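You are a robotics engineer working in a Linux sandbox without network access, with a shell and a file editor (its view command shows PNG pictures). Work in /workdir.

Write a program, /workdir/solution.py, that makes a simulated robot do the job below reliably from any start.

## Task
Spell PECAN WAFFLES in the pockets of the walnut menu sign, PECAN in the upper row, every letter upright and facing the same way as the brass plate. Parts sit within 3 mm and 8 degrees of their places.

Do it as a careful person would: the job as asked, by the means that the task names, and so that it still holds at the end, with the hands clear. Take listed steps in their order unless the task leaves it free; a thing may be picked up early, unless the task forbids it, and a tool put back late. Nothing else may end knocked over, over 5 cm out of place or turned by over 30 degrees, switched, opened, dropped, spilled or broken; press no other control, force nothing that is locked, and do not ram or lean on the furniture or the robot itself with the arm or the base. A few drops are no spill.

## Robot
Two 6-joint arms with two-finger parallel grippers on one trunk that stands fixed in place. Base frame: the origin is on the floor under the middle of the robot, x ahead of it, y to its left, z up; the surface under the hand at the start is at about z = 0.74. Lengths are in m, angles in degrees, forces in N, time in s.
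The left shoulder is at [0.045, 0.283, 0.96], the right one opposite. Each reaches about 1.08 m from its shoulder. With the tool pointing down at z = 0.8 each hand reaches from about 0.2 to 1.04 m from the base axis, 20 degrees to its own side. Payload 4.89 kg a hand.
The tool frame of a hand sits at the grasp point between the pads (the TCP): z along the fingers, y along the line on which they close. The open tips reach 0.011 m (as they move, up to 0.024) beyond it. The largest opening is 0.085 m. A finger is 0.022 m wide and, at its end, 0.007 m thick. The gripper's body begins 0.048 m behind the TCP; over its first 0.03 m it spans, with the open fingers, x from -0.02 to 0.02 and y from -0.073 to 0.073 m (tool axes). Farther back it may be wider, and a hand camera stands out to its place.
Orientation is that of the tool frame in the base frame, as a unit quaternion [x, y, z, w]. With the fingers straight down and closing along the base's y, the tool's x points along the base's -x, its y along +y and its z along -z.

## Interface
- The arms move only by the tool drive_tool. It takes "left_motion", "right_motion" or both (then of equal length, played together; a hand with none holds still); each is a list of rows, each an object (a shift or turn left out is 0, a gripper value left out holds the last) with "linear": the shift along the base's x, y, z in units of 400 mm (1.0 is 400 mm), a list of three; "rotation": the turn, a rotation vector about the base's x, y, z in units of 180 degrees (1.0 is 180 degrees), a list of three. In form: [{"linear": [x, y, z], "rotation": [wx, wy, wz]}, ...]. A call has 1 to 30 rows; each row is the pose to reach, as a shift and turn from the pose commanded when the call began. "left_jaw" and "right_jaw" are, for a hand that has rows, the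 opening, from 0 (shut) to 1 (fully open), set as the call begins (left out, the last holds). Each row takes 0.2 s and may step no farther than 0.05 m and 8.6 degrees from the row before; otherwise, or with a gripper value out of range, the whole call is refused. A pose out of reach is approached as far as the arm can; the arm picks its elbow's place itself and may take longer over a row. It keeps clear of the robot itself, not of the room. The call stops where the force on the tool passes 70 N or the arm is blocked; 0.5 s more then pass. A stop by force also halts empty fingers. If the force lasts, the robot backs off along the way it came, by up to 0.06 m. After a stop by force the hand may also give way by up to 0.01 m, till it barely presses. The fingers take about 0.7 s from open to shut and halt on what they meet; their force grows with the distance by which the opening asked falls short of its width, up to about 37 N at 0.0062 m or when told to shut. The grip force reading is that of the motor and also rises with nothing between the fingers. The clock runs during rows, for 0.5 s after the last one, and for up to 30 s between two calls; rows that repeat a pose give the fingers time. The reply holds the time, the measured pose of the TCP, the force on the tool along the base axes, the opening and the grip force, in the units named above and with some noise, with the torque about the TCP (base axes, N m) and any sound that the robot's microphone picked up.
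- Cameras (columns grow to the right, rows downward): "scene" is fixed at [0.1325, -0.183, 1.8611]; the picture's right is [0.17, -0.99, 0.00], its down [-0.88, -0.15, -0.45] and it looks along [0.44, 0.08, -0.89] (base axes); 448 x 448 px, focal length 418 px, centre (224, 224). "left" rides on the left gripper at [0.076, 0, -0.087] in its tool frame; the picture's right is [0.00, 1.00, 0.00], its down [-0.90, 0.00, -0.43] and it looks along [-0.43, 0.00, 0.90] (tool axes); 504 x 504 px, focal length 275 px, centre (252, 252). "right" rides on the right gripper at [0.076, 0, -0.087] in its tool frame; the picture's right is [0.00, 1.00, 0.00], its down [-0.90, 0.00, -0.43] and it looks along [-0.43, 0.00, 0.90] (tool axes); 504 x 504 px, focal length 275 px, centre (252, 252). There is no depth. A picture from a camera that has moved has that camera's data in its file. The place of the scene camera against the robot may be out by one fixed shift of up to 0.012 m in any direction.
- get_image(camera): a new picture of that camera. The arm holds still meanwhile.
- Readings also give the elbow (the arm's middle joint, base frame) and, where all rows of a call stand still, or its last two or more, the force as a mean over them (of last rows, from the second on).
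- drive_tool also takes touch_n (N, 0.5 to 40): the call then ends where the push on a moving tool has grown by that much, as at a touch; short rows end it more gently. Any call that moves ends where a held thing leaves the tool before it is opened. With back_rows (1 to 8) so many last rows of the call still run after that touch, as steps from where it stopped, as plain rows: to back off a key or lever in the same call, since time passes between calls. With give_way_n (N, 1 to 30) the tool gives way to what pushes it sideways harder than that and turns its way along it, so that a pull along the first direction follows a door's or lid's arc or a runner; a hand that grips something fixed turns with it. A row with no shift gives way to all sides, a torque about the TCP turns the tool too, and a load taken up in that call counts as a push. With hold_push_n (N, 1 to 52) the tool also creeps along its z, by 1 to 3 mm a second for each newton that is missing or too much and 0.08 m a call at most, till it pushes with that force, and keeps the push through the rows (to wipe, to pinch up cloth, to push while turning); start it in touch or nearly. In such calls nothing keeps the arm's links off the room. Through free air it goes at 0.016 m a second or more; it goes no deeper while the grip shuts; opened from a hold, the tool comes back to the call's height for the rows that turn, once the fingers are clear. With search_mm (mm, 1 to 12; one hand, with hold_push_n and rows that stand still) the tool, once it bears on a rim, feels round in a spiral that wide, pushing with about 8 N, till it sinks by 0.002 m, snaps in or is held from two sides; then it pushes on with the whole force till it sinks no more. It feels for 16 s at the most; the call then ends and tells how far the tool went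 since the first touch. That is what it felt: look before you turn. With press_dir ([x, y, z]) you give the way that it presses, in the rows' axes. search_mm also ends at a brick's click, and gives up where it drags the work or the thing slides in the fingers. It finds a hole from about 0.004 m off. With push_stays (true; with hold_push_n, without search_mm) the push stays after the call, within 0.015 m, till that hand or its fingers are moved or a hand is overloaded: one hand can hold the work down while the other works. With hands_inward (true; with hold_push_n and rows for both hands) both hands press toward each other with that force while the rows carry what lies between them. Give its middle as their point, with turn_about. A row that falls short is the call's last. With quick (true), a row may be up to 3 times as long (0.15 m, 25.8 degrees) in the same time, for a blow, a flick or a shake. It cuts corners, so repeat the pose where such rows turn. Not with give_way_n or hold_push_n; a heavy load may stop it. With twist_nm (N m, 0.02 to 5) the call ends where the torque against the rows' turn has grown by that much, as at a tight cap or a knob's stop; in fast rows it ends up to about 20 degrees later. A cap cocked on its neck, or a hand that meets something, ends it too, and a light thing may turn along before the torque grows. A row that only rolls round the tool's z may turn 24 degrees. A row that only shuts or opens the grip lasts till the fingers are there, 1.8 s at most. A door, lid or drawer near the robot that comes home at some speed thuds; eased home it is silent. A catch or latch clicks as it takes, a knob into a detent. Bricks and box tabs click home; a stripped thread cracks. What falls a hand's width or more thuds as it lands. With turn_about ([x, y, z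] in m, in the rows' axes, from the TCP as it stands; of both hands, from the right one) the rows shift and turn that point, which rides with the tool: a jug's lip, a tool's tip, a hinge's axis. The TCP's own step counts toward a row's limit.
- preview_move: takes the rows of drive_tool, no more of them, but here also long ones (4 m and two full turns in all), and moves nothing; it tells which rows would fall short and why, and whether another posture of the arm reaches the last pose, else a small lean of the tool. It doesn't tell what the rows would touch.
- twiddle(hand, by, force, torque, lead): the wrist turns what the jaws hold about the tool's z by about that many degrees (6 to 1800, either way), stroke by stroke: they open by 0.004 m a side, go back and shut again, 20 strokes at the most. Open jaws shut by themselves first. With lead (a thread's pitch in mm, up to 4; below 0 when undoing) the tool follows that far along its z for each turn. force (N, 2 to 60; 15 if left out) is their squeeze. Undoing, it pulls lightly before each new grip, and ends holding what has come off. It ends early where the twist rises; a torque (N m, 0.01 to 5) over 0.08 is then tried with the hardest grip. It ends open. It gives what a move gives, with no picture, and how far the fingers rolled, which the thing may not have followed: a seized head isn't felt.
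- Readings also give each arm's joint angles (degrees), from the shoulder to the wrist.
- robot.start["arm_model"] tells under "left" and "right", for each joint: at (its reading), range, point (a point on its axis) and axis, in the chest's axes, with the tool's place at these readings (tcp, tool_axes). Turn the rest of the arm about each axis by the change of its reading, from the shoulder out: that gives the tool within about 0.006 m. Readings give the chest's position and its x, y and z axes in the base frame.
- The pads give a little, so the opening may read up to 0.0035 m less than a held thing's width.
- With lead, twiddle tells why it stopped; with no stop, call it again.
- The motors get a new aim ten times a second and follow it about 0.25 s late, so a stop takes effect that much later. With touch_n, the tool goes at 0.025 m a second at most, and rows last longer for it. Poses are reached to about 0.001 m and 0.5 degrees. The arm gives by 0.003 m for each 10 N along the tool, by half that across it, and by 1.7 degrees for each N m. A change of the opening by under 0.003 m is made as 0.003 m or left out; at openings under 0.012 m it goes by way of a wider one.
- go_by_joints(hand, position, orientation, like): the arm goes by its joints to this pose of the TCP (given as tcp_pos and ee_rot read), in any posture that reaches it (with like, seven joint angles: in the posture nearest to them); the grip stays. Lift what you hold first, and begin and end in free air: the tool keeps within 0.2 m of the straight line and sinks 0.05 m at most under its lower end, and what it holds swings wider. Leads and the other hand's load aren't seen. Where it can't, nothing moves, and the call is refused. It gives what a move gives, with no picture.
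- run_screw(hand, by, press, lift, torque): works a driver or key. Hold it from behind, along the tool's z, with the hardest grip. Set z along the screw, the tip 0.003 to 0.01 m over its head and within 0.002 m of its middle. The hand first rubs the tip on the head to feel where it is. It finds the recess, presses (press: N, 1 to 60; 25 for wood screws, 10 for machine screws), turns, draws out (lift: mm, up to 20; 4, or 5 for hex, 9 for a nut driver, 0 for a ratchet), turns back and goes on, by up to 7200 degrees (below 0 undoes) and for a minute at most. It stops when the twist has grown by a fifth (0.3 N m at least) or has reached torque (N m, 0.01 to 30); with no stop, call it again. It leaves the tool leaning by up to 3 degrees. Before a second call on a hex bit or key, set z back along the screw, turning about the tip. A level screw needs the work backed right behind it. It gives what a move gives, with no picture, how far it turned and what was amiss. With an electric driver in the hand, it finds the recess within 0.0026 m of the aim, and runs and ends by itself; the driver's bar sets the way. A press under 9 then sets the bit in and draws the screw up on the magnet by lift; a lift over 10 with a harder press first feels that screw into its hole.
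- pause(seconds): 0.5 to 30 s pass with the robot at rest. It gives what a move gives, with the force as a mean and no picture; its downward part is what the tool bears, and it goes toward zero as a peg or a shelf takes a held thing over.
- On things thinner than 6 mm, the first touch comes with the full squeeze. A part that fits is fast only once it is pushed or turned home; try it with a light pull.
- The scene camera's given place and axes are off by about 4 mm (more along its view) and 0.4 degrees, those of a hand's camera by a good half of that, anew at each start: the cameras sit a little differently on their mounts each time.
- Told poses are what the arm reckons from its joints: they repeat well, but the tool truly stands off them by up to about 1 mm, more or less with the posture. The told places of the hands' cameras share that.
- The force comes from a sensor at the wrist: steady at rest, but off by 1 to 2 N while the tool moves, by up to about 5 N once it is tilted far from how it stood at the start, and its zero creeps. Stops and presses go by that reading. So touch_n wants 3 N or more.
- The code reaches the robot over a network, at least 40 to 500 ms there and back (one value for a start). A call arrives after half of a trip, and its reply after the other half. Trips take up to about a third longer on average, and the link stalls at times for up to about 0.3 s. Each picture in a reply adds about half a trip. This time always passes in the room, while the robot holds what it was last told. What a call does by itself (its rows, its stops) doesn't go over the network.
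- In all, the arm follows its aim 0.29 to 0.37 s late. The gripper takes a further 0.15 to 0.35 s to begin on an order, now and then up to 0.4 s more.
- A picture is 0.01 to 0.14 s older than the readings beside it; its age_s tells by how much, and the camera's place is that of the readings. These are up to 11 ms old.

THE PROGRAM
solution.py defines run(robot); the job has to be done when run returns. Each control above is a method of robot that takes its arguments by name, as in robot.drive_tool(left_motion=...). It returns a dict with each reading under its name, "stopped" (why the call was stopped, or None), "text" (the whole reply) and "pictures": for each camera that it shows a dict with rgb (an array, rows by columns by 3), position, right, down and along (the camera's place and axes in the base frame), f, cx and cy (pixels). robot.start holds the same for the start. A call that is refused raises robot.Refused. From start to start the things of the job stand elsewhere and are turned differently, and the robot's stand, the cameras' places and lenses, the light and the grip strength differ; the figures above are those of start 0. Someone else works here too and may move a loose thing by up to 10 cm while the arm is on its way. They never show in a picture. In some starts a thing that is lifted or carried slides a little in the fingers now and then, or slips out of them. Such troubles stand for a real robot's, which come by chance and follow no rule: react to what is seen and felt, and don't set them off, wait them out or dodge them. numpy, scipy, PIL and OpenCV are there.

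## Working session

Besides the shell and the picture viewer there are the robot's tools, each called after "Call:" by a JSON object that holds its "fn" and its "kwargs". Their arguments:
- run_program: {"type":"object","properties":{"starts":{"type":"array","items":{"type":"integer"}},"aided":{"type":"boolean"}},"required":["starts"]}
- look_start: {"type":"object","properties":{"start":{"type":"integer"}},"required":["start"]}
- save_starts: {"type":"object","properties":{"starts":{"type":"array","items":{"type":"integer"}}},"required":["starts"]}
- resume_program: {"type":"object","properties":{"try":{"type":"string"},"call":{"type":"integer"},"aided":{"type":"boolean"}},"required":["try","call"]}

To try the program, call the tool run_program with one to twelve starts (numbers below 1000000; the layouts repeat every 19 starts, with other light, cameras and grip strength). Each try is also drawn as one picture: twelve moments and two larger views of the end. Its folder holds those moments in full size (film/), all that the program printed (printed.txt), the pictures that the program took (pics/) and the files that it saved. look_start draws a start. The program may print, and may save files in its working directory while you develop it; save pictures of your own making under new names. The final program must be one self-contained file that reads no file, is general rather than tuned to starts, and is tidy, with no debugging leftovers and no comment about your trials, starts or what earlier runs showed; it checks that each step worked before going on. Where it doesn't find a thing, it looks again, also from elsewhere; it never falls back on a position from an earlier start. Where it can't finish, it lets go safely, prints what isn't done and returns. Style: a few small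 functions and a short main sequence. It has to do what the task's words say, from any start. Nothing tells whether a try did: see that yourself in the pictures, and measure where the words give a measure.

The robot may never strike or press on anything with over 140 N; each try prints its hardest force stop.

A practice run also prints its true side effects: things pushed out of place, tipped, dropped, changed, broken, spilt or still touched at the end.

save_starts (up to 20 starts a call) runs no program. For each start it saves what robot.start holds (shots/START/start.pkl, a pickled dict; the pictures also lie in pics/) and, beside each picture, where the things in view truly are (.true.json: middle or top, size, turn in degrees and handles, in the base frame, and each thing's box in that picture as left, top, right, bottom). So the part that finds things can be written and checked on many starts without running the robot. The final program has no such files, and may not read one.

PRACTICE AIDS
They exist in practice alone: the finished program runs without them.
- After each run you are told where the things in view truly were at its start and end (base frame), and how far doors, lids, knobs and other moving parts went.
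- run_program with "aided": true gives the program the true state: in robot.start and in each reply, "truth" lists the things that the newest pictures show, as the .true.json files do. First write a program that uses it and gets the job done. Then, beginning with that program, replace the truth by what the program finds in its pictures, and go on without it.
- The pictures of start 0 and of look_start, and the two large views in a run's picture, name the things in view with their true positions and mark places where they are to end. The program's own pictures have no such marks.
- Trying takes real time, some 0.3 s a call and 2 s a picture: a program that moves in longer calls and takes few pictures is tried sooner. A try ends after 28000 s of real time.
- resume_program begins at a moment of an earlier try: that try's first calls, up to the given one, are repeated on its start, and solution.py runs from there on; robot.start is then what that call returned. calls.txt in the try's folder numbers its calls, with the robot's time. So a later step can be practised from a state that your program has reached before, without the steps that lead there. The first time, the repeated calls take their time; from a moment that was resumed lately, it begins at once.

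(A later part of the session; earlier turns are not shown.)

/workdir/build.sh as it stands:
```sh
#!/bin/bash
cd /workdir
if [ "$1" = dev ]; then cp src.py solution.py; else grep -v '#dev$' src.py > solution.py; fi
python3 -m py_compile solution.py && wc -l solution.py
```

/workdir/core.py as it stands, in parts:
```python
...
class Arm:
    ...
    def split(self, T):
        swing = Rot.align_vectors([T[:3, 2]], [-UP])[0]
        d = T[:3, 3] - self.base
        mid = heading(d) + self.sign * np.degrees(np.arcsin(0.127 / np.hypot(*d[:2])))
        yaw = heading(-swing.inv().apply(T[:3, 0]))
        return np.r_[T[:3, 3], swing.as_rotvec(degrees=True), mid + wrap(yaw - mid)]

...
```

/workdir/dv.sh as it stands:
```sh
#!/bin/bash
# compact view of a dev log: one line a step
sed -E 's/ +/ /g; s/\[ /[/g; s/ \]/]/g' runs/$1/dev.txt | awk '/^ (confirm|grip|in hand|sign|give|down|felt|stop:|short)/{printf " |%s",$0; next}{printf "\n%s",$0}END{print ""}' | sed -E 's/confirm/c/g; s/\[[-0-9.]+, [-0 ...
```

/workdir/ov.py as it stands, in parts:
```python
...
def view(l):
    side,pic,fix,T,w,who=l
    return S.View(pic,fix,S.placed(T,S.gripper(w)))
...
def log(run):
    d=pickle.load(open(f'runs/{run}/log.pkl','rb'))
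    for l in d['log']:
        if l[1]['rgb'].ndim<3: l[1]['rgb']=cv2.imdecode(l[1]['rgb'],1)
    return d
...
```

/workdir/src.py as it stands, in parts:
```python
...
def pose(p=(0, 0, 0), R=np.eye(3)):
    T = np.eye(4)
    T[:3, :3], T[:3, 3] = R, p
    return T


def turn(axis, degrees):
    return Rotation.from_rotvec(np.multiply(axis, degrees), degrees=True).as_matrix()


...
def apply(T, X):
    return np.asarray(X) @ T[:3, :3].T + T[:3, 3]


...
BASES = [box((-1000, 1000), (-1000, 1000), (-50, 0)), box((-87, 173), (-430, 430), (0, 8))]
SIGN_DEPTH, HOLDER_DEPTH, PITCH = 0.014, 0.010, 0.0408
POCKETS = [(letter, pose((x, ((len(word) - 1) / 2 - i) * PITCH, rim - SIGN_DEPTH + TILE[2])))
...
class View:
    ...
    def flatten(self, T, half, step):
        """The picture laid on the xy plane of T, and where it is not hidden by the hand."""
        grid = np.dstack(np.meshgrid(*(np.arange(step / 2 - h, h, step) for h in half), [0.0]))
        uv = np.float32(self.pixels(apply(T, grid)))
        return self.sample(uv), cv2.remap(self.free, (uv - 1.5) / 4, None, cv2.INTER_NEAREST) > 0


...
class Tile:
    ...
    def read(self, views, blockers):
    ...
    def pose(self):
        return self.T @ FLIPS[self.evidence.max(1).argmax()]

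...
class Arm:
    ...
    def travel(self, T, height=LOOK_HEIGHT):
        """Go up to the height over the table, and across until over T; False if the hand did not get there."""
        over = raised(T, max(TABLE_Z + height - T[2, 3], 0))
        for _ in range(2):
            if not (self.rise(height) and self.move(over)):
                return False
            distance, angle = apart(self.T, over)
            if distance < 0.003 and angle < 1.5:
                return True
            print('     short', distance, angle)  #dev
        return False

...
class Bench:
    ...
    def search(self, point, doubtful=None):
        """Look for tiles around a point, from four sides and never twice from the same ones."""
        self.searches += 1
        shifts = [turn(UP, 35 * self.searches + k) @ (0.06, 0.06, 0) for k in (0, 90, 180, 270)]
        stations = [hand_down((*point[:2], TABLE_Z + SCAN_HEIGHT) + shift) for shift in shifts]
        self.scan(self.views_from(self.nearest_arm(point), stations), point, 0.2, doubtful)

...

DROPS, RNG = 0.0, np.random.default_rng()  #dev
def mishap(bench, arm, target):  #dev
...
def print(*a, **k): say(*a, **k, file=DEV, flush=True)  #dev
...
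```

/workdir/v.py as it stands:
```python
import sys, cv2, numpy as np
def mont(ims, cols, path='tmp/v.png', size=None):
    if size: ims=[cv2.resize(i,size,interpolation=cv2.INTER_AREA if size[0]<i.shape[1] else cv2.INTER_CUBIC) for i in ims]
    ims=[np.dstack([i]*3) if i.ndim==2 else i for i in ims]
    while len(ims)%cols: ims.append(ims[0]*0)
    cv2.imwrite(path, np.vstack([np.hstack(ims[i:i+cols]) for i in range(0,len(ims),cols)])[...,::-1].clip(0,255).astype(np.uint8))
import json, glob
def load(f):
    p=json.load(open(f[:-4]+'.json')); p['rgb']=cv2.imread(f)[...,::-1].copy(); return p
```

Call:
{"fn": "run_program", "kwargs": {"starts": [41,43,44,45,48,50,51,52,54,55,56,57]}}

```text
start 41: the program ran to its end; ended at 727 s after 346 calls; force stops 0; side effects: none; picture: runs/017_start41/film.png
truly, at the start (base frame, m): letter a tile middle [0.54, 0.227, 0.775], turned 165.0 degrees; letter a tile middle [0.572, 0.464, 0.747], turned -177.0 degrees; letter c tile middle [0.515, 0.385, 0.775], turned -27.0 degrees; letter e tile middle [0.632, 0.376, 0.809], turned -82.0 degrees; letter e tile middle [0.64, 0.321, 0.809], turned -82.0 degrees; letter f tile middle [0.647, 0.265, 0.809], turned -82.0 degrees; letter f tile middle [0.654, 0.21, 0.809], turned -82.0 degrees; letter l tile middle [0.641, -0.238, 0.781], turned -82.0 degrees; letter n tile middle [0.601, -0.47, 0.767], turned -159.0 degrees; letter p tile middle [0.619, -0.361, 0.775], turned -169.0 degrees; letter s tile middle [0.72, -0.284, 0.809], turned -82.0 degrees; letter w tile middle [0.735, -0.395, 0.809], turned -82.0 degrees; letter r tile middle [0.713, -0.228, 0.809], turned -82.0 degrees; letter t tile middle [0.727, -0.339, 0.809], turned -82.0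 degrees; left letter holder middle [0.608, 0.288, 0.77], turned -82.0 degrees; letter o tile middle [0.656, -0.349, 0.781], turned -82.0 degrees
truly, at the end (base frame, m): letter a tile middle [0.587, 0.06, 0.787], turned -83.0 degrees; letter a tile middle [0.659, -0.054, 0.821], turned -83.0 degrees; letter c tile middle [0.653, -0.013, 0.821], turned -83.0 degrees; letter e tile middle [0.648, 0.027, 0.821], turned -82.0 degrees; letter e tile middle [0.608, -0.102, 0.787], turned -83.0 degrees; letter f tile middle [0.597, -0.021, 0.787], turned -83.0 degrees; letter f tile middle [0.592, 0.021, 0.787], turned -82.0 degrees; letter l tile middle [0.603, -0.062, 0.787], turned -83.0 degrees; letter n tile middle [0.663, -0.095, 0.821], turned -83.0 degrees; letter p tile middle [0.642, 0.067, 0.821], turned -83.0 degrees; letter s tile middle [0.614, -0.142, 0.787], turned -83.0 degrees; letter w tile middle [0.582, 0.101, 0.787], turned -83.0 degrees
missing [] searches 0

start 43: the program ran to its end; ended at 909 s after 462 calls; force stops 0; side effects: none; picture: runs/017_start43/film.png
truly, at the start (base frame, m): letter a tile middle [0.572, 0.507, 0.747], turned 169.0 degrees; letter a tile middle [0.626, 0.378, 0.781], turned -93.0 degrees; letter c tile middle [0.579, 0.241, 0.775], turned -47.0 degrees; letter e tile middle [0.7, 0.43, 0.809], turned -93.0 degrees; letter e tile middle [0.698, 0.374, 0.809], turned -93.0 degrees; letter f tile middle [0.695, 0.319, 0.809], turned -93.0 degrees; letter f tile middle [0.692, 0.263, 0.809], turned -93.0 degrees; letter l tile middle [0.486, -0.189, 0.747], turned 107.0 degrees; letter n tile middle [0.456, -0.356, 0.747], turned 81.0 degrees; letter p tile middle [0.543, -0.367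, 0.775], turned -92.0 degrees; letter s tile middle [0.668, -0.235, 0.809], turned -93.0 degrees; letter w tile middle [0.662, -0.347, 0.809], turned -93.0 degrees; letter r tile middle [0.67, -0.179, 0.809], turned -93.0 degrees; walnut menu sign middle [0.623, 0.045, 0.778], turned -93.0 degrees; letter b tile middle [0.623, 0.322, 0.781], turned -93.0 degrees; letter t tile middle [0.665, -0.291, 0.809], turned -93.0 degrees
truly, at the end (base frame, m): letter a tile middle [0.649, 0.003, 0.821], turned -93.0 degrees; letter a tile middle [0.599, 0.128, 0.787], turned -93.0 degrees; letter c tile middle [0.65, 0.044, 0.821], turned -93.0 degrees; letter e tile middle [0.652, 0.084, 0.821], turned -93.0 degrees; letter e tile middle [0.59, -0.035, 0.787], turned -93.0 degrees; letter f tile middle [0.595, 0.047, 0.787], turned -93.0 degrees; letter f tile middle [0.597, 0.087, 0.787], turned -93.0 degrees; letter l tile middle [0.592, 0.006, 0.787], turned -93.0 degrees; letter n tile middle [0.646, -0.038, 0.821], turned -93.0 degrees; letter p tile middle [0.655, 0.126, 0.821], turned -93.0 degrees; letter s tile middle [0.588, -0.077, 0.787], turned -93.0 degrees; letter w tile middle [0.6, 0.169, 0.787], turned -93.0 degrees
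missing [] searches 0

start 44: the program ran to its end; ended at 631 s after 324 calls; force stops 0; side effects: none; picture: runs/017_start44/film.png
truly, at the start (base frame, m): letter a tile middle [0.631, 0.318, 0.775], turned 21.0 degrees; letter a tile middle [0.623, 0.436, 0.775], turned -46.0 degrees; letter c tile middle [0.622, 0.25, 0.775], turned 91.0 degrees; letter e tile middle [0.752, 0.382, 0.809], turned -97.0 degrees; letter e tile middle [0.745, 0.327, 0.809], turned -97.0 degrees; letter f tile middle [0.739, 0.271, 0.809], turned -97.0 degrees; letter f tile middle [0.732, 0.215, 0.809], turned -97.0 degrees; letter l tile middle [0.61, -0.216, 0.781], turned -97.0 degrees; letter n tile middle [0.5, -0.332, 0.767], turned 3.0 degrees; letter p tile middle [0.539, -0.282, 0.775], turned 114.0 degrees; letter s tile middle [0.675, -0.279, 0.809], turned -97.0 degrees; letter w tile middle [0.662, -0.391, 0.809], turned -97.0 degrees; letter r tile middle [0.682, -0.224, 0.809], turned -97.0 degrees; walnut menu sign middle [0.649, 0.002, 0.778], turned -97.0 degrees; sign board middle [0.691, -0.002, 0.744], turned -97.0 degrees; letter b tile middle [0.667, 0.279, 0.781], turned -97.0 degrees
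truly, at the end (base frame, m): letter a tile middle [0.629, 0.087, 0.787], turned -96.0 degrees; letter a tile middle [0.671, -0.042, 0.821], turned -97.0 degrees; letter c tile middle [0.676, -0.001, 0.821], turned -97.0 degrees; letter e tile middle [0.68, 0.039, 0.821], turned -96.0 degrees; letter e tile middle [0.61, -0.075, 0.787], turned -97.0 degrees; letter f tile middle [0.62, 0.006, 0.787], turned -97.0 degrees; letter f tile middle [0.625, 0.047, 0.787], turned -97.0 degrees; letter l tile middle [0.616, -0.034, 0.787], turned -97.0 degrees; letter n tile middle [0.667, -0.081, 0.821], turned -97.0 degrees; letter p tile middle [0.686, 0.08, 0.821], turned -97.0 degrees; letter s tile middle [0.606, -0.116, 0.787], turned -97.0 degrees; letter w tile middle [0.634, 0.128, 0.787], turned -97.0 degrees
missing [] searches 0

start 45: the program ran to its end; ended at 763 s after 365 calls; force stops 0; side effects: none; picture: runs/017_start45/film.png
truly, at the start (base frame, m): letter a tile middle [0.685, 0.463, 0.767], turned 160.0 degrees; letter a tile middle [0.61, 0.467, 0.747], turned 174.0 degrees; letter c tile middle [0.634, 0.212, 0.775], turned 138.0 degrees; letter e tile middle [0.74, 0.4, 0.809], turned -88.0 degrees; letter e tile middle [0.743, 0.345, 0.809], turned -88.0 degrees; letter f tile middle [0.745, 0.289, 0.809], turned -88.0 degrees; letter f tile middle [0.747, 0.233, 0.809], turned -88.0 degrees; letter l tile middle [0.603, -0.2, 0.767], turned 124.0 degrees; letter n tile middle [0.607, -0.414, 0.767], turned 60.0 degrees; letter p tile middle [0.642, -0.241, 0.775], turned 91.0 degrees; letter s tile middle [0.766, -0.265, 0.809], turned -88.0 degrees; letter w tile middle [0.771, -0.377, 0.809], turned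 -88.0 degrees; letter b tile middle [0.673, 0.286, 0.781], turned -88.0 degrees; left letter holder middle [0.708, 0.315, 0.77], turned -88.0 degrees; walnut menu sign middle [0.697, 0.009, 0.778], turned -88.0 degrees; sign board middle [0.74, 0.011, 0.744], turned -88.0 degrees
truly, at the end (base frame, m): letter a tile middle [0.665, 0.09, 0.787], turned -88.0 degrees; letter a tile middle [0.727, -0.03, 0.821], turned -88.0 degrees; letter c tile middle [0.724, 0.011, 0.821], turned -88.0 degrees; letter e tile middle [0.723, 0.051, 0.821], turned -88.0 degrees; letter e tile middle [0.672, -0.073, 0.787], turned -88.0 degrees; letter f tile middle [0.669, 0.009, 0.787], turned -88.0 degrees; letter f tile middle [0.668, 0.049, 0.787], turned -88.0 degrees; letter l tile middle [0.671, -0.033, 0.787], turned -88.0 degrees; letter n tile middle [0.728, -0.071, 0.821], turned -88.0 degrees; letter p tile middle [0.721, 0.092, 0.821], turned -88.0 degrees; letter s tile middle [0.673, -0.114, 0.787], turned -88.0 degrees; letter w tile middle [0.664, 0.131, 0.787], turned -88.0 degrees
missing [] searches 0

start 48: the program ran to its end; ended at 799 s after 349 calls; force stops 0; side effects: none; picture: runs/017_start48/film.png
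truly, at the start (base frame, m): letter a tile middle [0.657, 0.474, 0.747], turned 173.0 degrees; letter a tile middle [0.611, 0.227, 0.775], turned -99.0 degrees; letter c tile middle [0.66, 0.233, 0.781], turned -90.0 degrees; letter e tile middle [0.733, 0.401, 0.809], turned -90.0 degrees; letter e tile middle [0.732, 0.345, 0.809], turned -90.0 degrees; letter f tile middle [0.732, 0.289, 0.809], turned -90.0 degrees; letter f tile middle [0.732, 0.233, 0.809], turned -90.0 degrees; letter l tile middle [0.66, -0.209, 0.781], turned -90.0 degrees; letter n tile middle [0.601, -0.229, 0.775], turned -105.0 degrees; letter p tile middle [0.57, -0.34, 0.767], turned -104.0 degrees; letter s tile middle [0.732, -0.265, 0.809], turned -90.0 degrees; letter w tile middle [0.732, -0.377, 0.809], turned -90.0 degrees; walnut menu sign middle [0.674, 0.012, 0.778], turned -90.0 degrees; letter r tile middle [0.732, -0.209, 0.809], turned -90.0 degrees; letter b tile middle [0.66, 0.289, 0.781], turned -90.0 degrees; sign board middle [0.717, 0.012, 0.744], turned -90.0 degrees
truly, at the end (base frame, m): letter a tile middle [0.7, -0.03, 0.821], turned -90.0 degrees; letter a tile middle [0.645, 0.093, 0.787], turned -90.0 degrees; letter c tile middle [0.702, 0.012, 0.821], turned -90.0 degrees; letter e tile middle [0.701, 0.052, 0.821], turned -90.0 degrees; letter e tile middle [0.645, -0.07, 0.787], turned -90.0 degrees; letter f tile middle [0.645, 0.012, 0.787], turned -90.0 degrees; letter f tile middle [0.645, 0.052, 0.787], turned -90.0 degrees; letter l tile middle [0.645, -0.03, 0.787], turned -90.0 degrees; letter n tile middle [0.701, -0.07, 0.821], turned -90.0 degrees; letter p tile middle [0.701, 0.093, 0.821], turned -90.0 degrees; letter s tile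 middle [0.644, -0.112, 0.787], turned -90.0 degrees; letter w tile middle [0.645, 0.134, 0.787], turned -90.0 degrees
missing [] searches 0

start 50: the program ran to its end; ended at 766 s after 384 calls; force stops 0; side effects: none; picture: runs/017_start50/film.png
truly, at the start (base frame, m): letter a tile middle [0.69, 0.186, 0.775], turned -102.0 degrees; letter a tile middle [0.659, 0.07, 0.775], turned -79.0 degrees; letter c tile middle [0.69, 0.016, 0.781], turned -101.0 degrees; letter e tile middle [0.793, 0.167, 0.809], turned -101.0 degrees; letter e tile middle [0.782, 0.112, 0.809], turned -101.0 degrees; letter f tile middle [0.771, 0.057, 0.809], turned -101.0 degrees; letter f tile middle [0.76, 0.002, 0.809], turned -101.0 degrees; letter l tile middle [0.603, -0.417, 0.781], turned -101.0 degrees; letter n tile middle [0.469, -0.54, 0.747], turned -68.0 degrees; letter p tile middle [0.476, -0.611, 0.767], turned 61.0 degrees; letter s tile middle [0.662, -0.486, 0.809], turned -101.0 degrees; letter w tile middle [0.64, -0.596, 0.809], turned -101.0 degrees; letter r tile middle [0.673, -0.431, 0.809], turned -101.0 degrees; letter t tile middle [0.651, -0.541, 0.809], turned -101.0 degrees; letter o tile middle [0.581, -0.527, 0.781], turned -101.0 degrees; right letter holder middle [0.622, -0.507, 0.77], turned -101.0 degrees
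truly, at the end (base frame, m): letter a tile middle [0.679, -0.248, 0.821], turned -101.0 degrees; letter a tile middle [0.648, -0.117, 0.787], turned -102.0 degrees; letter c tile middle [0.687, -0.209, 0.821], turned -101.0 degrees; letter e tile middle [0.694, -0.168, 0.821], turned -101.0 degrees; letter e tile middle [0.616, -0.277, 0.787], turned -101.0 degrees; letter f tile middle [0.632, -0.197, 0.787], turned -101.0 degrees; letter f tile middle [0.64, -0.157, 0.787], turned -102.0 degrees; letter l tile middle [0.624, -0.238, 0.787], turned -102.0 degrees; letter n tile middle [0.67, -0.289, 0.821], turned -102.0 degrees; letter p tile middle [0.702, -0.129, 0.821], turned -101.0 degrees; letter s tile middle [0.607, -0.318, 0.787], turned -101.0 degrees; letter w tile middle [0.655, -0.078, 0.787], turned -102.0 degrees; letter o tile middle [0.581, -0.527, 0.781], turned -101.0 degrees; letter t tile middle [0.651, -0.541, 0.809], turned -101.0 degrees; right letter holder middle [0.622, -0.507, 0.77], turned -101.0 degrees
missing [] searches 0

start 51: the program ran to its end; ended at 929 s after 436 calls; force stops 0; side effects: none; picture: runs/017_start51/film.png
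truly, at the start (base frame, m): letter a tile middle [0.6, 0.167, 0.747], turned -81.0 degrees; letter a tile middle [0.788, 0.522, 0.767], turned 131.0 degrees; letter c tile middle [0.666, 0.547, 0.757], turned 121.0 degrees; letter e tile middle [0.782, 0.463, 0.809], turned -90.0 degrees; letter e tile middle [0.781, 0.407, 0.809], turned -90.0 degrees; letter f tile middle [0.781, 0.351, 0.809], turned -90.0 degrees; letter f tile middle [0.781, 0.295, 0.809], turned -90.0 degrees; letter l tile middle [0.738, -0.374, 0.767], turned -15.0 degrees; letter n tile middle [0.619, -0.151, 0.767], turned -78.0 degrees; letter p tile middle [0.649, -0.301, 0.775], turned -107.0 degrees; letter s tile middle [0.778, -0.203, 0.809], turned -90.0 degrees; letter w tile middle [0.777, -0.315, 0.809], turned -90.0 degrees; letter b tile middle [0.709, 0.352, 0.781], turned -90.0 degrees; letter r tile middle [0.778, -0.147, 0.809], turned -90.0 degrees; left letter holder middle [0.746, 0.379, 0.77], turned -90.0 degrees; letter o tile middle [0.705, -0.258, 0.781], turned -90.0 degrees
truly, at the end (base frame, m): letter a tile middle [0.748, 0.034, 0.821], turned -91.0 degrees; letter a tile middle [0.691, 0.156, 0.787], turned -90.0 degrees; letter c tile middle [0.747, 0.074, 0.821], turned -90.0 degrees; letter e tile middle [0.747, 0.115, 0.821], turned -90.0 degrees; letter e tile middle [0.692, -0.008, 0.787], turned -91.0 degrees; letter f tile middle [0.691, 0.074, 0.787], turned -90.0 degrees; letter f tile middle [0.691, 0.115, 0.787], turned -90.0 degrees; letter l tile middle [0.692, 0.034, 0.787], turned -90.0 degrees; letter n tile middle [0.747, -0.007, 0.821], turned -90.0 degrees; letter p tile middle [0.748, 0.156, 0.821], turned -90.0 degrees; letter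 s tile middle [0.692, -0.048, 0.787], turned -90.0 degrees; letter w tile middle [0.691, 0.197, 0.787], turned -91.0 degrees
missing [] searches 0

start 52: the program ran to its end; ended at 744 s after 368 calls; force stops 0; side effects: none; picture: runs/017_start52/film.png
truly, at the start (base frame, m): letter a tile middle [0.681, 0.423, 0.747], turned -124.0 degrees; letter a tile middle [0.645, 0.296, 0.775], turned -163.0 degrees; letter c tile middle [0.66, 0.181, 0.775], turned 101.0 degrees; letter e tile middle [0.744, 0.354, 0.809], turned -77.0 degrees; letter e tile middle [0.757, 0.299, 0.809], turned -77.0 degrees; letter f tile middle [0.77, 0.245, 0.809], turned -77.0 degrees; letter f tile middle [0.783, 0.19, 0.809], turned -77.0 degrees; letter l tile middle [0.743, -0.264, 0.775], turned 158.0 degrees; letter n tile middle [0.785, -0.361, 0.775], turned -52.0 degrees; letter p tile middle [0.804, -0.453, 0.775], turned -159.0 degrees; letter s tile middle [0.898, -0.294, 0.809], turned -77.0 degrees; letter w tile middle [0.924, -0.403, 0.809], turned -77.0 degrees; letter b tile middle [0.7, 0.228, 0.781], turned -77.0 degrees; walnut menu sign middle [0.777, -0.038, 0.778], turned -77.0 degrees; left letter holder middle [0.729, 0.264, 0.77], turned -77.0 degrees; letter r tile middle [0.885, -0.24, 0.809], turned -77.0 degrees
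truly, at the end (base frame, m): letter a tile middle [0.814, -0.072, 0.821], turned -76.0 degrees; letter a tile middle [0.73, 0.035, 0.787], turned -76.0 degrees; letter c tile middle [0.804, -0.031, 0.821], turned -77.0 degrees; letter e tile middle [0.795, 0.008, 0.821], turned -77.0 degrees; letter e tile middle [0.769, -0.125, 0.787], turned -76.0 degrees; letter f tile middle [0.75, -0.045, 0.787], turned -77.0 degrees; letter f tile middle [0.74, -0.005, 0.787], turned -77.0 degrees; letter l tile middle [0.759, -0.085, 0.787], turned -77.0 degrees; letter n tile middle [0.823, -0.112, 0.821], turned -76.0 degrees; letter p tile middle [0.785, 0.048, 0.821], turned -77.0 degrees; letter s tile middle [0.777, -0.164, 0.787], turned -77.0 degrees; letter w tile middle [0.72, 0.074, 0.787], turned -77.0 degrees
missing [] searches 0

start 54: the program ran to its end; ended at 804 s after 412 calls; force stops 0; side effects: none; picture: runs/017_start54/film.png
truly, at the start (base frame, m): letter a tile middle [0.783, 0.415, 0.781], turned -97.0 degrees; letter a tile middle [0.712, 0.474, 0.767], turned -134.0 degrees; letter c tile middle [0.729, 0.349, 0.775], turned -114.0 degrees; letter e tile middle [0.855, 0.407, 0.809], turned -97.0 degrees; letter e tile middle [0.848, 0.351, 0.809], turned -97.0 degrees; letter f tile middle [0.842, 0.296, 0.809], turned -97.0 degrees; letter f tile middle [0.835, 0.24, 0.809], turned -97.0 degrees; letter l tile middle [0.713, -0.191, 0.781], turned -97.0 degrees; letter n tile middle [0.654, -0.249, 0.775], turned 19.0 degrees; letter p tile middle [0.625, -0.39, 0.775], turned 98.0 degrees; letter s tile middle [0.778, -0.254, 0.809], turned -97.0 degrees; letter w tile middle [0.765, -0.366, 0.809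], turned -97.0 degrees; letter o tile middle [0.7, -0.302, 0.781], turned -97.0 degrees; letter r tile middle [0.784, -0.199, 0.809], turned -97.0 degrees; letter t tile middle [0.771, -0.31, 0.809], turned -97.0 degrees; letter b tile middle [0.77, 0.304, 0.781], turned -97.0 degrees
truly, at the end (base frame, m): letter a tile middle [0.732, 0.112, 0.787], turned -97.0 degrees; letter a tile middle [0.774, -0.017, 0.821], turned -96.0 degrees; letter c tile middle [0.779, 0.024, 0.821], turned -96.0 degrees; letter e tile middle [0.784, 0.065, 0.821], turned -97.0 degrees; letter e tile middle [0.714, -0.05, 0.787], turned -97.0 degrees; letter f tile middle [0.724, 0.031, 0.787], turned -97.0 degrees; letter f tile middle [0.729, 0.072, 0.787], turned -97.0 degrees; letter l tile middle [0.719, -0.01, 0.787], turned -97.0 degrees; letter n tile middle [0.77, -0.057, 0.821], turned -97.0 degrees; letter p tile middle [0.788, 0.105, 0.821], turned -97.0 degrees; letter s tile middle [0.71, -0.091, 0.787], turned -97.0 degrees; letter w tile middle [0.737, 0.152, 0.787], turned -97.0 degrees
missing [] searches 1

start 55: the program ran to its end; ended at 847 s after 424 calls; force stops 0; side effects: none; picture: runs/017_start55/film.png
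truly, at the start (base frame, m): letter a tile middle [0.73, 0.348, 0.767], turned -19.0 degrees; letter a tile middle [0.616, 0.361, 0.747], turned -99.0 degrees; letter c tile middle [0.649, 0.123, 0.775], turned 81.0 degrees; letter e tile middle [0.802, 0.285, 0.809], turned -99.0 degrees; letter e tile middle [0.794, 0.229, 0.809], turned -99.0 degrees; letter f tile middle [0.785, 0.174, 0.809], turned -99.0 degrees; letter f tile middle [0.777, 0.119, 0.809], turned -99.0 degrees; letter l tile middle [0.607, -0.302, 0.775], turned -82.0 degrees; letter n tile middle [0.555, -0.489, 0.775], turned 159.0 degrees; letter p tile middle [0.557, -0.535, 0.767], turned -62.0 degrees; letter s tile middle [0.702, -0.374, 0.809], turned -99.0 degrees; letter w tile middle [0.685, -0.485, 0.809], turned -99.0 degrees; letter r tile middle [0.71, -0.318, 0.809], turned -99.0 degrees; letter b tile middle [0.714, 0.185, 0.781], turned -99.0 degrees; letter t tile middle [0.694, -0.429, 0.809], turned -99.0 degrees; letter o tile middle [0.622, -0.418, 0.781], turned -99.0 degrees
truly, at the end (base frame, m): letter a tile middle [0.671, -0.006, 0.787], turned -99.0 degrees; letter a tile middle [0.706, -0.136, 0.821], turned -99.0 degrees; letter c tile middle [0.713, -0.095, 0.821], turned -98.0 degrees; letter e tile middle [0.719, -0.054, 0.821], turned -99.0 degrees; letter e tile middle [0.646, -0.167, 0.787], turned -99.0 degrees; letter f tile middle [0.658, -0.086, 0.787], turned -99.0 degrees; letter f tile middle [0.664, -0.046, 0.787], turned -98.0 degrees; letter l tile middle [0.651, -0.128, 0.787], turned -99.0 degrees; letter n tile middle [0.701, -0.176, 0.821], turned -99.0 degrees; letter p tile middle [0.725, -0.014, 0.821], turned -99.0 degrees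; letter s tile middle [0.639, -0.208, 0.787], turned -99.0 degrees; letter w tile middle [0.676, 0.034, 0.787], turned -98.0 degrees
missing [] searches 2

start 56: the program ran to its end; ended at 761 s after 373 calls; force stops 0; side effects: none; picture: runs/017_start56/film.png
truly, at the start (base frame, m): letter a tile middle [0.641, 0.111, 0.775], turned 26.0 degrees; letter a tile middle [0.64, 0.049, 0.775], turned -107.0 degrees; letter c tile middle [0.668, 0.037, 0.781], turned -102.0 degrees; letter e tile middle [0.773, 0.186, 0.809], turned -102.0 degrees; letter e tile middle [0.762, 0.131, 0.809], turned -102.0 degrees; letter f tile middle [0.75, 0.077, 0.809], turned -102.0 degrees; letter f tile middle [0.738, 0.022, 0.809], turned -102.0 degrees; letter l tile middle [0.574, -0.395, 0.781], turned -102.0 degrees; letter n tile middle [0.501, -0.458, 0.775], turned -125.0 degrees; letter p tile middle [0.456, -0.394, 0.757], turned -43.0 degrees; letter s tile middle [0.633, -0.465, 0.809], turned -102.0 degrees; letter w tile middle [0.609, -0.574, 0.809], turned -102.0 degrees; letter r tile middle [0.644, -0.41, 0.809], turned -102.0 degrees; walnut menu sign middle [0.634, -0.182, 0.778], turned -102.0 degrees; sign board middle [0.676, -0.191, 0.744], turned -102.0 degrees; letter b tile middle [0.679, 0.092, 0.781], turned -102.0 degrees
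truly, at the end (base frame, m): letter a tile middle [0.653, -0.227, 0.821], turned -102.0 degrees; letter a tile middle [0.624, -0.094, 0.787], turned -102.0 degrees; letter c tile middle [0.661, -0.187, 0.821], turned -102.0 degrees; letter e tile middle [0.67, -0.147, 0.821], turned -103.0 degrees; letter e tile middle [0.59, -0.255, 0.787], turned -102.0 degrees; letter f tile middle [0.606, -0.175, 0.787], turned -102.0 degrees; letter f tile middle [0.615, -0.135, 0.787], turned -102.0 degrees; letter l tile middle [0.597, -0.215, 0.787], turned -102.0 degrees; letter n tile middle [0.644, -0.267, 0.821], turned -102.0 degrees; letter p tile middle [0.678, -0.107, 0.821], turned -102.0 degrees; letter s tile middle [0.58, -0.296, 0.787], turned -102.0 degrees; letter w tile middle [0.632, -0.055, 0.787], turned -102.0 degrees; letter o tile middle [0.55, -0.504, 0.781], turned -102.0 degrees; letter t tile middle [0.621, -0.52, 0.809], turned -102.0 degrees; right letter holder middle [0.592, -0.485, 0.77], turned -102.0 degrees
missing [] searches 0

start 57: the program ran to its end; ended at 1201 s after 570 calls; force stops 0; side effects: none; picture: runs/017_start57/film.png
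truly, at the start (base frame, m): letter a tile middle [0.702, 0.313, 0.747], turned -146.0 degrees; letter a tile middle [0.635, 0.192, 0.775], turned -166.0 degrees; letter c tile middle [0.584, 0.324, 0.747], turned -164.0 degrees; letter e tile middle [0.753, 0.222, 0.809], turned -97.0 degrees; letter e tile middle [0.746, 0.166, 0.809], turned -97.0 degrees; letter f tile middle [0.739, 0.111, 0.809], turned -97.0 degrees; letter f tile middle [0.731, 0.055, 0.809], turned -97.0 degrees; letter l tile middle [0.545, -0.351, 0.775], turned -117.0 degrees; letter n tile middle [0.479, -0.617, 0.747], turned -28.0 degrees; letter p tile middle [0.465, -0.419, 0.747], turned 76.0 degrees; letter s tile middle [0.668, -0.439, 0.809], turned -97.0 degrees; letter w tile middle [0.654, -0.55, 0.809], turned -97.0 degrees; letter r tile middle [0.675, -0.383, 0.809], turned -97.0 degrees; letter t tile middle [0.661, -0.494, 0.809], turned -97.0 degrees; letter o tile middle [0.59, -0.485, 0.781], turned -97.0 degrees; letter b tile middle [0.667, 0.12, 0.781], turned -97.0 degrees
truly, at the end (base frame, m): letter a tile middle [0.667, -0.201, 0.821], turned -96.0 degrees; letter a tile middle [0.627, -0.072, 0.787], turned -97.0 degrees; letter c tile middle [0.673, -0.16, 0.821], turned -97.0 degrees; letter e tile middle [0.678, -0.119, 0.821], turned -97.0 degrees; letter e tile middle [0.606, -0.233, 0.787], turned -97.0 degrees; letter f tile middle [0.617, -0.153, 0.787], turned -97.0 degrees; letter f tile middle [0.623, -0.112, 0.787], turned -97.0 degrees; letter l tile middle [0.612, -0.193, 0.787], turned -97.0 degrees; letter n tile middle [0.662, -0.241, 0.821], turned -98.0 degrees; letter p tile middle [0.684, -0.079, 0.821], turned -97.0 degrees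; letter s tile middle [0.601, -0.274, 0.787], turned -97.0 degrees; letter w tile middle [0.633, -0.031, 0.787], turned -97.0 degrees; letter o tile middle [0.59, -0.485, 0.781], turned -97.0 degrees; letter t tile middle [0.661, -0.494, 0.809], turned -97.0 degrees
missing [] searches 4
```

```bash
cd /workdir; cp src.py src_v3.py; cat > st.sh <<'E'
#!/bin/bash
for r in runs/$1*; do f=$r/dev.txt; echo ${r##*start} $(grep -m1 ' grip 0\.' $f | awk '{print $3}')N steps $(grep -c '  step' $f) felt $(grep -c felt $f) hang $(grep give $f | sed 's/\].*//' | awk '$NF>9' | wc -l) stop $(grep -c stop: $f) short $(grep -c short $f) refused $(grep -c refused $f) drop $(grep -c DROP $f) lost $(grep -c LOST $f) gone $(grep -c gone $f) nostep $(grep -c 'no step' $f) find $(grep -c find $f) notouch $(grep -c 'NO TOUCH' $f) conf $(grep confirm $f | awk '$2<0.75{printf "%s%s ",$2,$NF}'); done
E
chmod +x st.sh; ./st.sh 017; cat > fin.py <<'E'
from ov import *
import glob,os
ims=[]
for r in sorted(glob.glob('runs/%s*'%sys.argv[1])):
    d=log(os.path.basename(r)); l=d['log'][-6]; v=view(l)
    T=d['sign']@S.pose((0,0,.065),S.turn(S.Y_AXIS,45)@np.array([[0,0,1],[-1,0,0],[0,-1,0]]))
    ims.append(np.uint8(v.flatten(T,(.17,.08),.0008)[0]))
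mont(ims,3)
E
python3 fin.py 017
```

```text
41 20.5N steps 13 felt 0 hang 1 stop 0 short 0 refused 0 drop 0 lost 0 gone 0 nostep 0 find 1 notouch 0 conf
43 19.5N steps 19 felt 0 hang 1 stop 0 short 0 refused 2 drop 0 lost 0 gone 0 nostep 0 find 1 notouch 0 conf
44 21.9N steps 12 felt 0 hang 2 stop 0 short 0 refused 0 drop 0 lost 0 gone 0 nostep 0 find 1 notouch 0 conf
45 36.1N steps 13 felt 0 hang 2 stop 0 short 0 refused 0 drop 0 lost 0 gone 0 nostep 0 find 1 notouch 0 conf
48 24.5N steps 13 felt 0 hang 2 stop 0 short 0 refused 0 drop 0 lost 0 gone 0 nostep 0 find 1 notouch 0 conf
50 24.0N steps 15 felt 0 hang 0 stop 0 short 0 refused 0 drop 0 lost 0 gone 0 nostep 0 find 1 notouch 0 conf 0.68#74
51 42.7N steps 16 felt 1 hang 5 stop 0 short 0 refused 0 drop 0 lost 0 gone 0 nostep 0 find 1 notouch 0 conf
52 27.0N steps 14 felt 0 hang 2 stop 0 short 0 refused 0 drop 0 lost 0 gone 0 nostep 0 find 1 notouch 0 conf
54 31.6N steps 16 felt 0 hang 4 stop 1 short 0 refused 1 drop 0 lost 1 gone 0 nostep 0 find 1 notouch 0 conf
55 29.3N steps 17 felt 0 hang 6 stop 1 short 0 refused 0 drop 0 lost 1 gone 0 nostep 0 find 1 notouch 0 conf 0.61#75
56 27.1N steps 15 felt 2 hang 9 stop 0 short 0 refused 0 drop 0 lost 0 gone 0 nostep 0 find 1 notouch 0 conf
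57 33.9N steps 23 felt 1 hang 2 stop 2 short 0 refused 0 drop 0 lost 2 gone 1 nostep 0 find 1 notouch 0 conf 0.72#70 0.67#75 0.73#109 0.17#110
```

View /workdir/tmp/v.png

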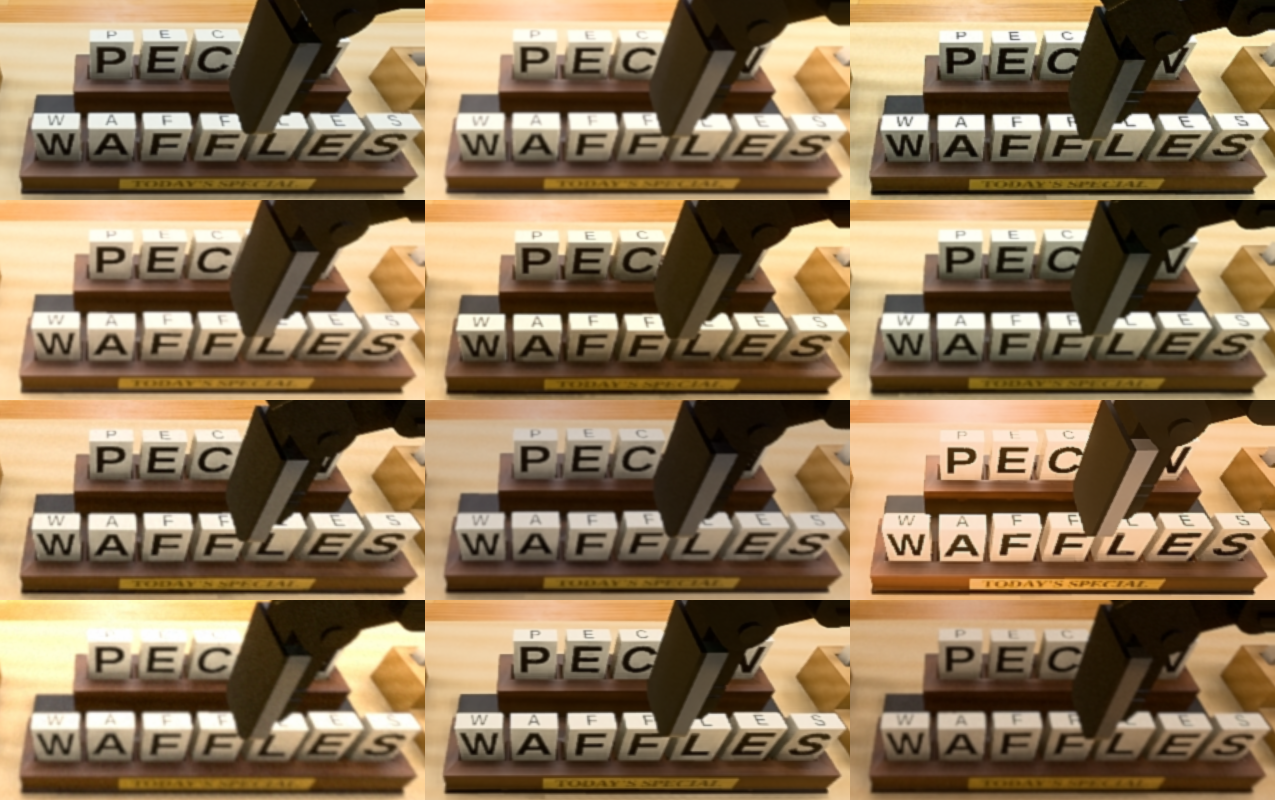

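```bash
cd /workdir && for r in 54 55 57; do echo == $r; ./dv.sh 017_start$r | sed -E 's/\| (sign|grip|give) [^|]*//g' | grep -B1 -A2 -E 'LOST|gone' | cut -c1-260; done; echo; ./dv.sh 017_start56 | sed -E 's/\| (c|grip) [^|]*//g; s/total [^#]*//g; s/lean.*t [0-9.]+//' | cut -c1-230 | tail -n +3 | head -20
```

```text
== 54
 step P(-77,-430,35) right grip 47 .034 lean 40 stop up 1 t 473.3 | c .96 [-0.6 -0.4] 2.2 #60 | c .88 [1.5 0.9] 0.7 #61 | stop: hand): the held thing left the tool; the commanded pose is now the measured [3.3 -55.7 -0.6] 
 LOST [0.584 -0.027 .924] 0.0
scan #65 N(-64,-287,35) W(-29,123,47) A(-29,82,47) F(-28,42,47) F(-28,1,47) L(-28,-41,47) E(-28,-82,47) S(-28,-122,47) P=(-303,-113,7)
 step P=(-303,-113,7) left grip 46 .034 lean 50 stop up 1 t 439.3 | c 1.13 [2.1 -1.1] 0.6 #66 | c 1.13 [0. 0.3] 0.4 #67 | down [0.2 0.3 1.7]  | c 1.19 [0.1 0.2] 0.2 #68
== 55
 step W(60,-389,69) right grip 2 .015 lean 0 pocket t 115.5 | c 1.07 [-0.4 1.] 1.3 #25 | c 1.07 [-0.1 0.2] 0.6 #26 | stop: hand): the held thing left the tool; the commanded pose is now the measured [0.8 -27.5 0.] 
 LOST [0.677 .006 .925] 0.0
scan #30 B(-14,277,41) F(58,277,69) E(58,333,69) C(-70,206,35) F(58,221,69) W>(-18,112,51)
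 step W>(-18,112,51) left grip 23 .015 lean 50 stop up 1 t 165.8 | c .93 [-0.2 0.9] 0.3 #31 | c .95 [0.1 -0.4] 0.0 #32 | down [0.6 -0.5 0.4]  | c .92 [0.2 -0.5] 0.1 #33
== 57
 step C_(-122,468,7) left grip 47 .034 lean 50 stop up 1 t 563.4 | c .96 [-0.8 2.9] 0.2 #69 | c .72 [-0.1 -0.5] 0.1 #70 | stop: and): the held thing left the tool; the commanded pose is now the measured [48.8 230.2 0.] 
 LOST [0.529 .114 .925] 0.0
scan #74 B(-13,277,41) W(-28,122,47) A(-28,82,47) F(-28,40,47) P(29,82,81) C>(-74,144,25)
 step C>(-74,144,25) right grip 52 .054 lean 0 stop up 0 t 506.8 | c .67 [-0.3 0.] 0.6 #75
--
 step C(-170,-1,27) right grip 2 .015 lean 0 pocket t 744.5 | c 1.01 [0.8 0.2] 0.1 #86 | c 1.05 [0.3 0.2] 0.8 #87 | stop: and): the held thing left the tool; the commanded pose is now the measured [-1.184e+02 1.510e+01 -1.000e-01] 
 LOST [0.555 -0.145 .925] 0.0
scan #91 W(-28,123,47) A(-29,82,47) F(-28,41,47) F(-28,0,47) L(-28,-41,47) E(-29,-81,47) S(-29,-123,47) P(29,82,81) E(28,41,81) f_(-250,-160,7) | c .97 [-0.7 -1.] 0.1 #92
 examined C_(-250,-161,7)
--
 step N_(-106,-474,7) right grip 47 .034 lean 50 stop up 1 t 1017.2 | c .96 [-1.6 -3.8] 0.2 #108 | c .73 [-0.6 -0.3] 0.0 #109 | down [0.2 0.7 3.3]  | c .17 [0.8 1.2] 3.1 #110
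 gone N(-169,0,27) [0.19 .23]
scan #114 W(-28,123,47) A(-29,82,47) F(-28,41,47) F(-28,0,47) L(-28,-41,47) E(-29,-81,47) S(-29,-123,47) P(29,82,81) E(28,41,81) C(28,-1,81) A(27,-41,81) N=(-169,-13,7)
 step N=(-169,-13,7) right grip 46 .034 lean 50 stop up 1 t 1086.4 | c 1.13 [-0.2 -1.5] 0.1 #115 | c .95 [-0.3 -0.1] 0.1 #116 | down [0.2 0.5 3.8]  | c 1.13 [3.8 -0.3] 0.4 #117

cal right .99 [0.6347 -0.1817 .7408] -11.89 [-3. 0.8 -1.5]
cal left .97 [0.6349 -0.1819 .7404] -12.05 [0.2 -2.4 -1.2]
scan #18 A(-55,288,35) B(-13,277,41) A(-42,227,35) C(-13,221,41) F(59,277,69) E(59,333,69) F(59,221,69) E(59,389,69)
scan #24 P<(-131,-246,17) O(-14,-333,41) L(-14,-221,41) N(-72,-298,35) W(58,-389,69) S(58,-277,69) T(58,-333,69) R(58,-221,69)
 step W(58,-389,69) right grip 2 .015  | ih 1.00/0.66 [-0.6 -0.1 0.4] #27 | sign .95 [0.3 0.3] .13 #27 | give [0.1 0.5 8.9] 0.2 | down [-0. 0.7 0.4]  | sign .92 [0.1 0.] .01 #28 
 step A(-41,227,35) right grip 24 .034  | down [0.6 0.1 -0.1]  
 step A(-169,0,27) right grip 2 .015  | ih 1.00/0.85 [-0.8 -0.1 0.6] #34 | sign .96 [-0.1 -0.1] 0.0 #34 | give [0.1 0.7 11.3] 0.1 | down [-0.1 0.8 10.6]  | felt [-2.2 3.4 -0.2] it sank and bears a | sign .99 [-0.9 0.8] .07 #35 
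 step F(61,220,69) right grip 2 .015  | ih 1.00/0.85 [-0.5 -0. -0.2] #38 | sign .98 [-0.2 0.1] .01 #38 | give [-1. 0.3 10.3] 0.2 | down [-0.7 0.7 -0.1]  | sign 1.00 [0.4 0.] .06 #39 
 step F(61,275,69) right grip 2 .015  | ih 1.00/0.86 [-0.7 -0.1 0.6] #42 | sign .98 [-0.6 -0.4] .09 #42 | give [-0.5 0.8 10.1] 0.4 | down [-0.3 0.6 -0.5]  | sign .99 [-0.2 0.1] .06 #43 
 step L(-14,-221,41) right grip 2 .015  | ih 1.00/0.92 [-0.5 -0.1 -0.2] #46 | sign .99 [0.2 -0.2] .06 #46 | give [-0.5 0.3 10.4] 0.3 | down [-0.7 0.2 0.2]  | sign .95 [-0. -0.1] .06 #47 
 step E(62,332,69) left grip 0 .015  | ih 1.00/0.88 [0.3 -0.2 0.1] #50 | sign .96 [-0. -0.5] .12 #50 | give [-0. 0.1 9.6] 0.4 | down [-0.1 -0. -0.5]  | sign .95 [-0.2 -0.] .02 #51 
 step S(58,-277,69) right grip 2 .015  | ih .86/0.92 [-1.3 -0.1 0.5] #54 | sign .99 [-0.4 0.8] .08 #54 | give [-0. 0.1 6.9] 0.6 | down [-0.1 -0. 0.3]  | sign 1.00 [0. 0.3] .02 #55 
 step P<(-130,-246,17) right grip 8 .015  | down [-0.3 0.4 0.6]  
 step P<(-168,-1,17) right grip 22 .015  | down [0.6 -0.2 1.6]  
 step P(-168,-1,27) right grip 24 .034  | ih .92/0.92 [-0.2 -0.1 1.3] #64 | sign .97 [0.9 -0.9] 0.0 #64 | give [-1.5 0.7 10.6] 0.3 | down [-1.7 0.7 0.7]  | sign 1.00 [-0. 0.1] .02 #65 
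 step E(62,388,69) left grip 0 .015  | ih 1.00/0.93 [-0.1 -0. 0.2] #68 | sign 1.00 [-0.2 -0.3] .12 #68 | give [0.3 0.4 11.4] 0.3 | down [0.1 0.5 10.9]  | felt [1.4 1. -0.2]  | sign .89 [1. 0.8] .08 #69 
 step C(-12,220,41) right grip 2 .015  | ih .93/0.94 [-1.2 -0.2 0.6] #72 | sign .98 [-0.3 -0.2] .29 #72 | give [-0.1 1.2 7.2] 0.3 | down [0.1 1.2 0.3]  | sign 1.00 [0.3 1.2] 0.0 #73 
 step A(-53,286,35) right grip 0 .015  | ih .93/0.91 [0.4 -0. -0.5] #76 | sign 1.00 [-0.2 0.] .16 #76 | give [-0.2 -1. 10.8] 0.3 | down [-0.4 -0.8 0.3]  | sign 1.00 [-0.3 -1.2] .02 #77 
 step N(-73,-299,35) right grip 2 .015  | ih 1.00/0.88 [-0.4 -0.1 -0.2] #80 | sign 1.00 [0.1 0.3] .03 #80 | give [-0.8 0.8 9.2] 0.2 | down [-0.7 0.7 -0.]  | sign .98 [-0. 0.2] .06 #81 | sign .83 [0.5 -0.1] .19 #87
scan #87 R(57,-222,69) W(-28,123,47) A(-28,83,47) F(-29,41,47) F(-29,0,47) L(-29,-42,47) E(-28,-82,47) S(-29,-124,47) P(27,82,81) E(28,41,81) C(27,0,81) A(28,-41,81) N(27,-83,81)
```

```bash
cd /workdir && cat > t43.py <<'E'
from ov import *
import re,glob,os
R=[]
for r in sorted(glob.glob('runs/017*')):
    d=log(os.path.basename(r))
    for blk in open(r+'/dev.txt').read().split('  step ')[1:]:
        m=re.search(r'in hand \S+ \[([^\]]*)\] #(\d+)',blk); g=re.search(r'give \[([^\]]*)\]',blk); dn=re.search(r'down \[([^\]]*)\]',blk)
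        if not (m and g) or ' 0.034 ' in blk.split('\n')[0]: continue
        o=np.array(m.group(1).split(),float); tool=d['log'][int(m.group(2))][3]; G=np.array(g.group(1).split(),float); e=np.array(dn.group(1).split(),float)
        c=[np.array(x.split(),float) for x in re.findall(r'confirm \S+ \[([^\]]*)\]',blk)]
        R.append((o[0]+o[2]/57*53,*(e@tool[:3,:3])[:2],G[2],e@d['sign'][:3,0],e@d['sign'][:3,1],S.apply(inv(d['sign']),tool[:3,3])[1]*1e3,S.apply(inv(d['sign']),tool[:3,3])[0]*1e3))
R=np.array(R); print(len(R),'corr sd',R[:,0].std().round(2),'seat x,y sd',R[:,1:3].std(0).round(2),'slope',np.polyfit(R[:,0],R[:,1],1).round(2),'r',np.corrcoef(R[:,0],R[:,1])[0,1].round(2))
for a,b in ((0,.3),(.3,.6),(.6,1),(1,9)):
    k=(abs(R[:,0])>=a)&(abs(R[:,0])<b); print(a,b,k.sum(),'hang',(R[k,3]>9).mean().round(2),'undo',(R[k,1]*np.sign(R[k,0])).mean().round(2))
for row in (-1,1):
  for y in np.arange(-3,4)*40.8:
    k=(abs(R[:,6]-y)<10)&(np.sign(R[:,7])==row)
    if k.any(): print(row,round(y),k.sum(),'dx',R[k,4].mean().round(2),'dy',R[k,5].mean().round(2),'hang',(R[k,3]>9).mean().round(2))
E
python3 t43.py
```

```text
134 corr sd 0.58 seat x,y sd [0.57 0.42] slope [ 0.36 -0.15] r 0.36
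0 0.3 53 hang 0.21 undo 0.02
0.3 0.6 41 hang 0.2 undo 0.18
0.6 1 30 hang 0.3 undo 0.18
1 9 10 hang 0.3 undo 0.47
-1 -122 12 dx -0.05 dy -0.43 hang 0.25
-1 -82 12 dx 0.0 dy -0.11 hang 0.08
-1 -41 12 dx -0.11 dy -0.03 hang 0.17
-1 0 12 dx -0.15 dy 0.14 hang 0.25
-1 41 12 dx -0.17 dy 0.19 hang 0.25
-1 82 12 dx -0.16 dy 0.25 hang 0.25
-1 122 9 dx -0.14 dy 0.57 hang 0.44
1 -82 12 dx 0.0 dy -0.03 hang 0.08
1 -41 12 dx -0.03 dy -0.25 hang 0.42
1 0 12 dx 0.03 dy 0.29 hang 0.17
1 41 12 dx -0.08 dy 0.01 hang 0.25
1 82 5 dx -0.2 dy 0.06 hang 0.2
```

```bash
cd /workdir && sed -i 's/0.014, 0.010, 0.0408/0.014, 0.010, 0.041/' src.py && sed 's/^DROPS, RNG = 0.0/DROPS, RNG = 0.3/; s/^        for _ in range(2):\n            for letter/X/' src.py > solution.py && python3 - <<'E'
s=open('solution.py').read(); a="        for _ in range(2):\n            for letter"; assert a in s
open('solution.py','w').write(s.replace(a,a.replace('(2)','(1)')))
E
grep -n "^DROPS\|0.041" solution.py
```

```text
105:SIGN_DEPTH, HOLDER_DEPTH, PITCH = 0.014, 0.010, 0.041
982:DROPS, RNG = 0.3, np.random.default_rng()  #dev
```

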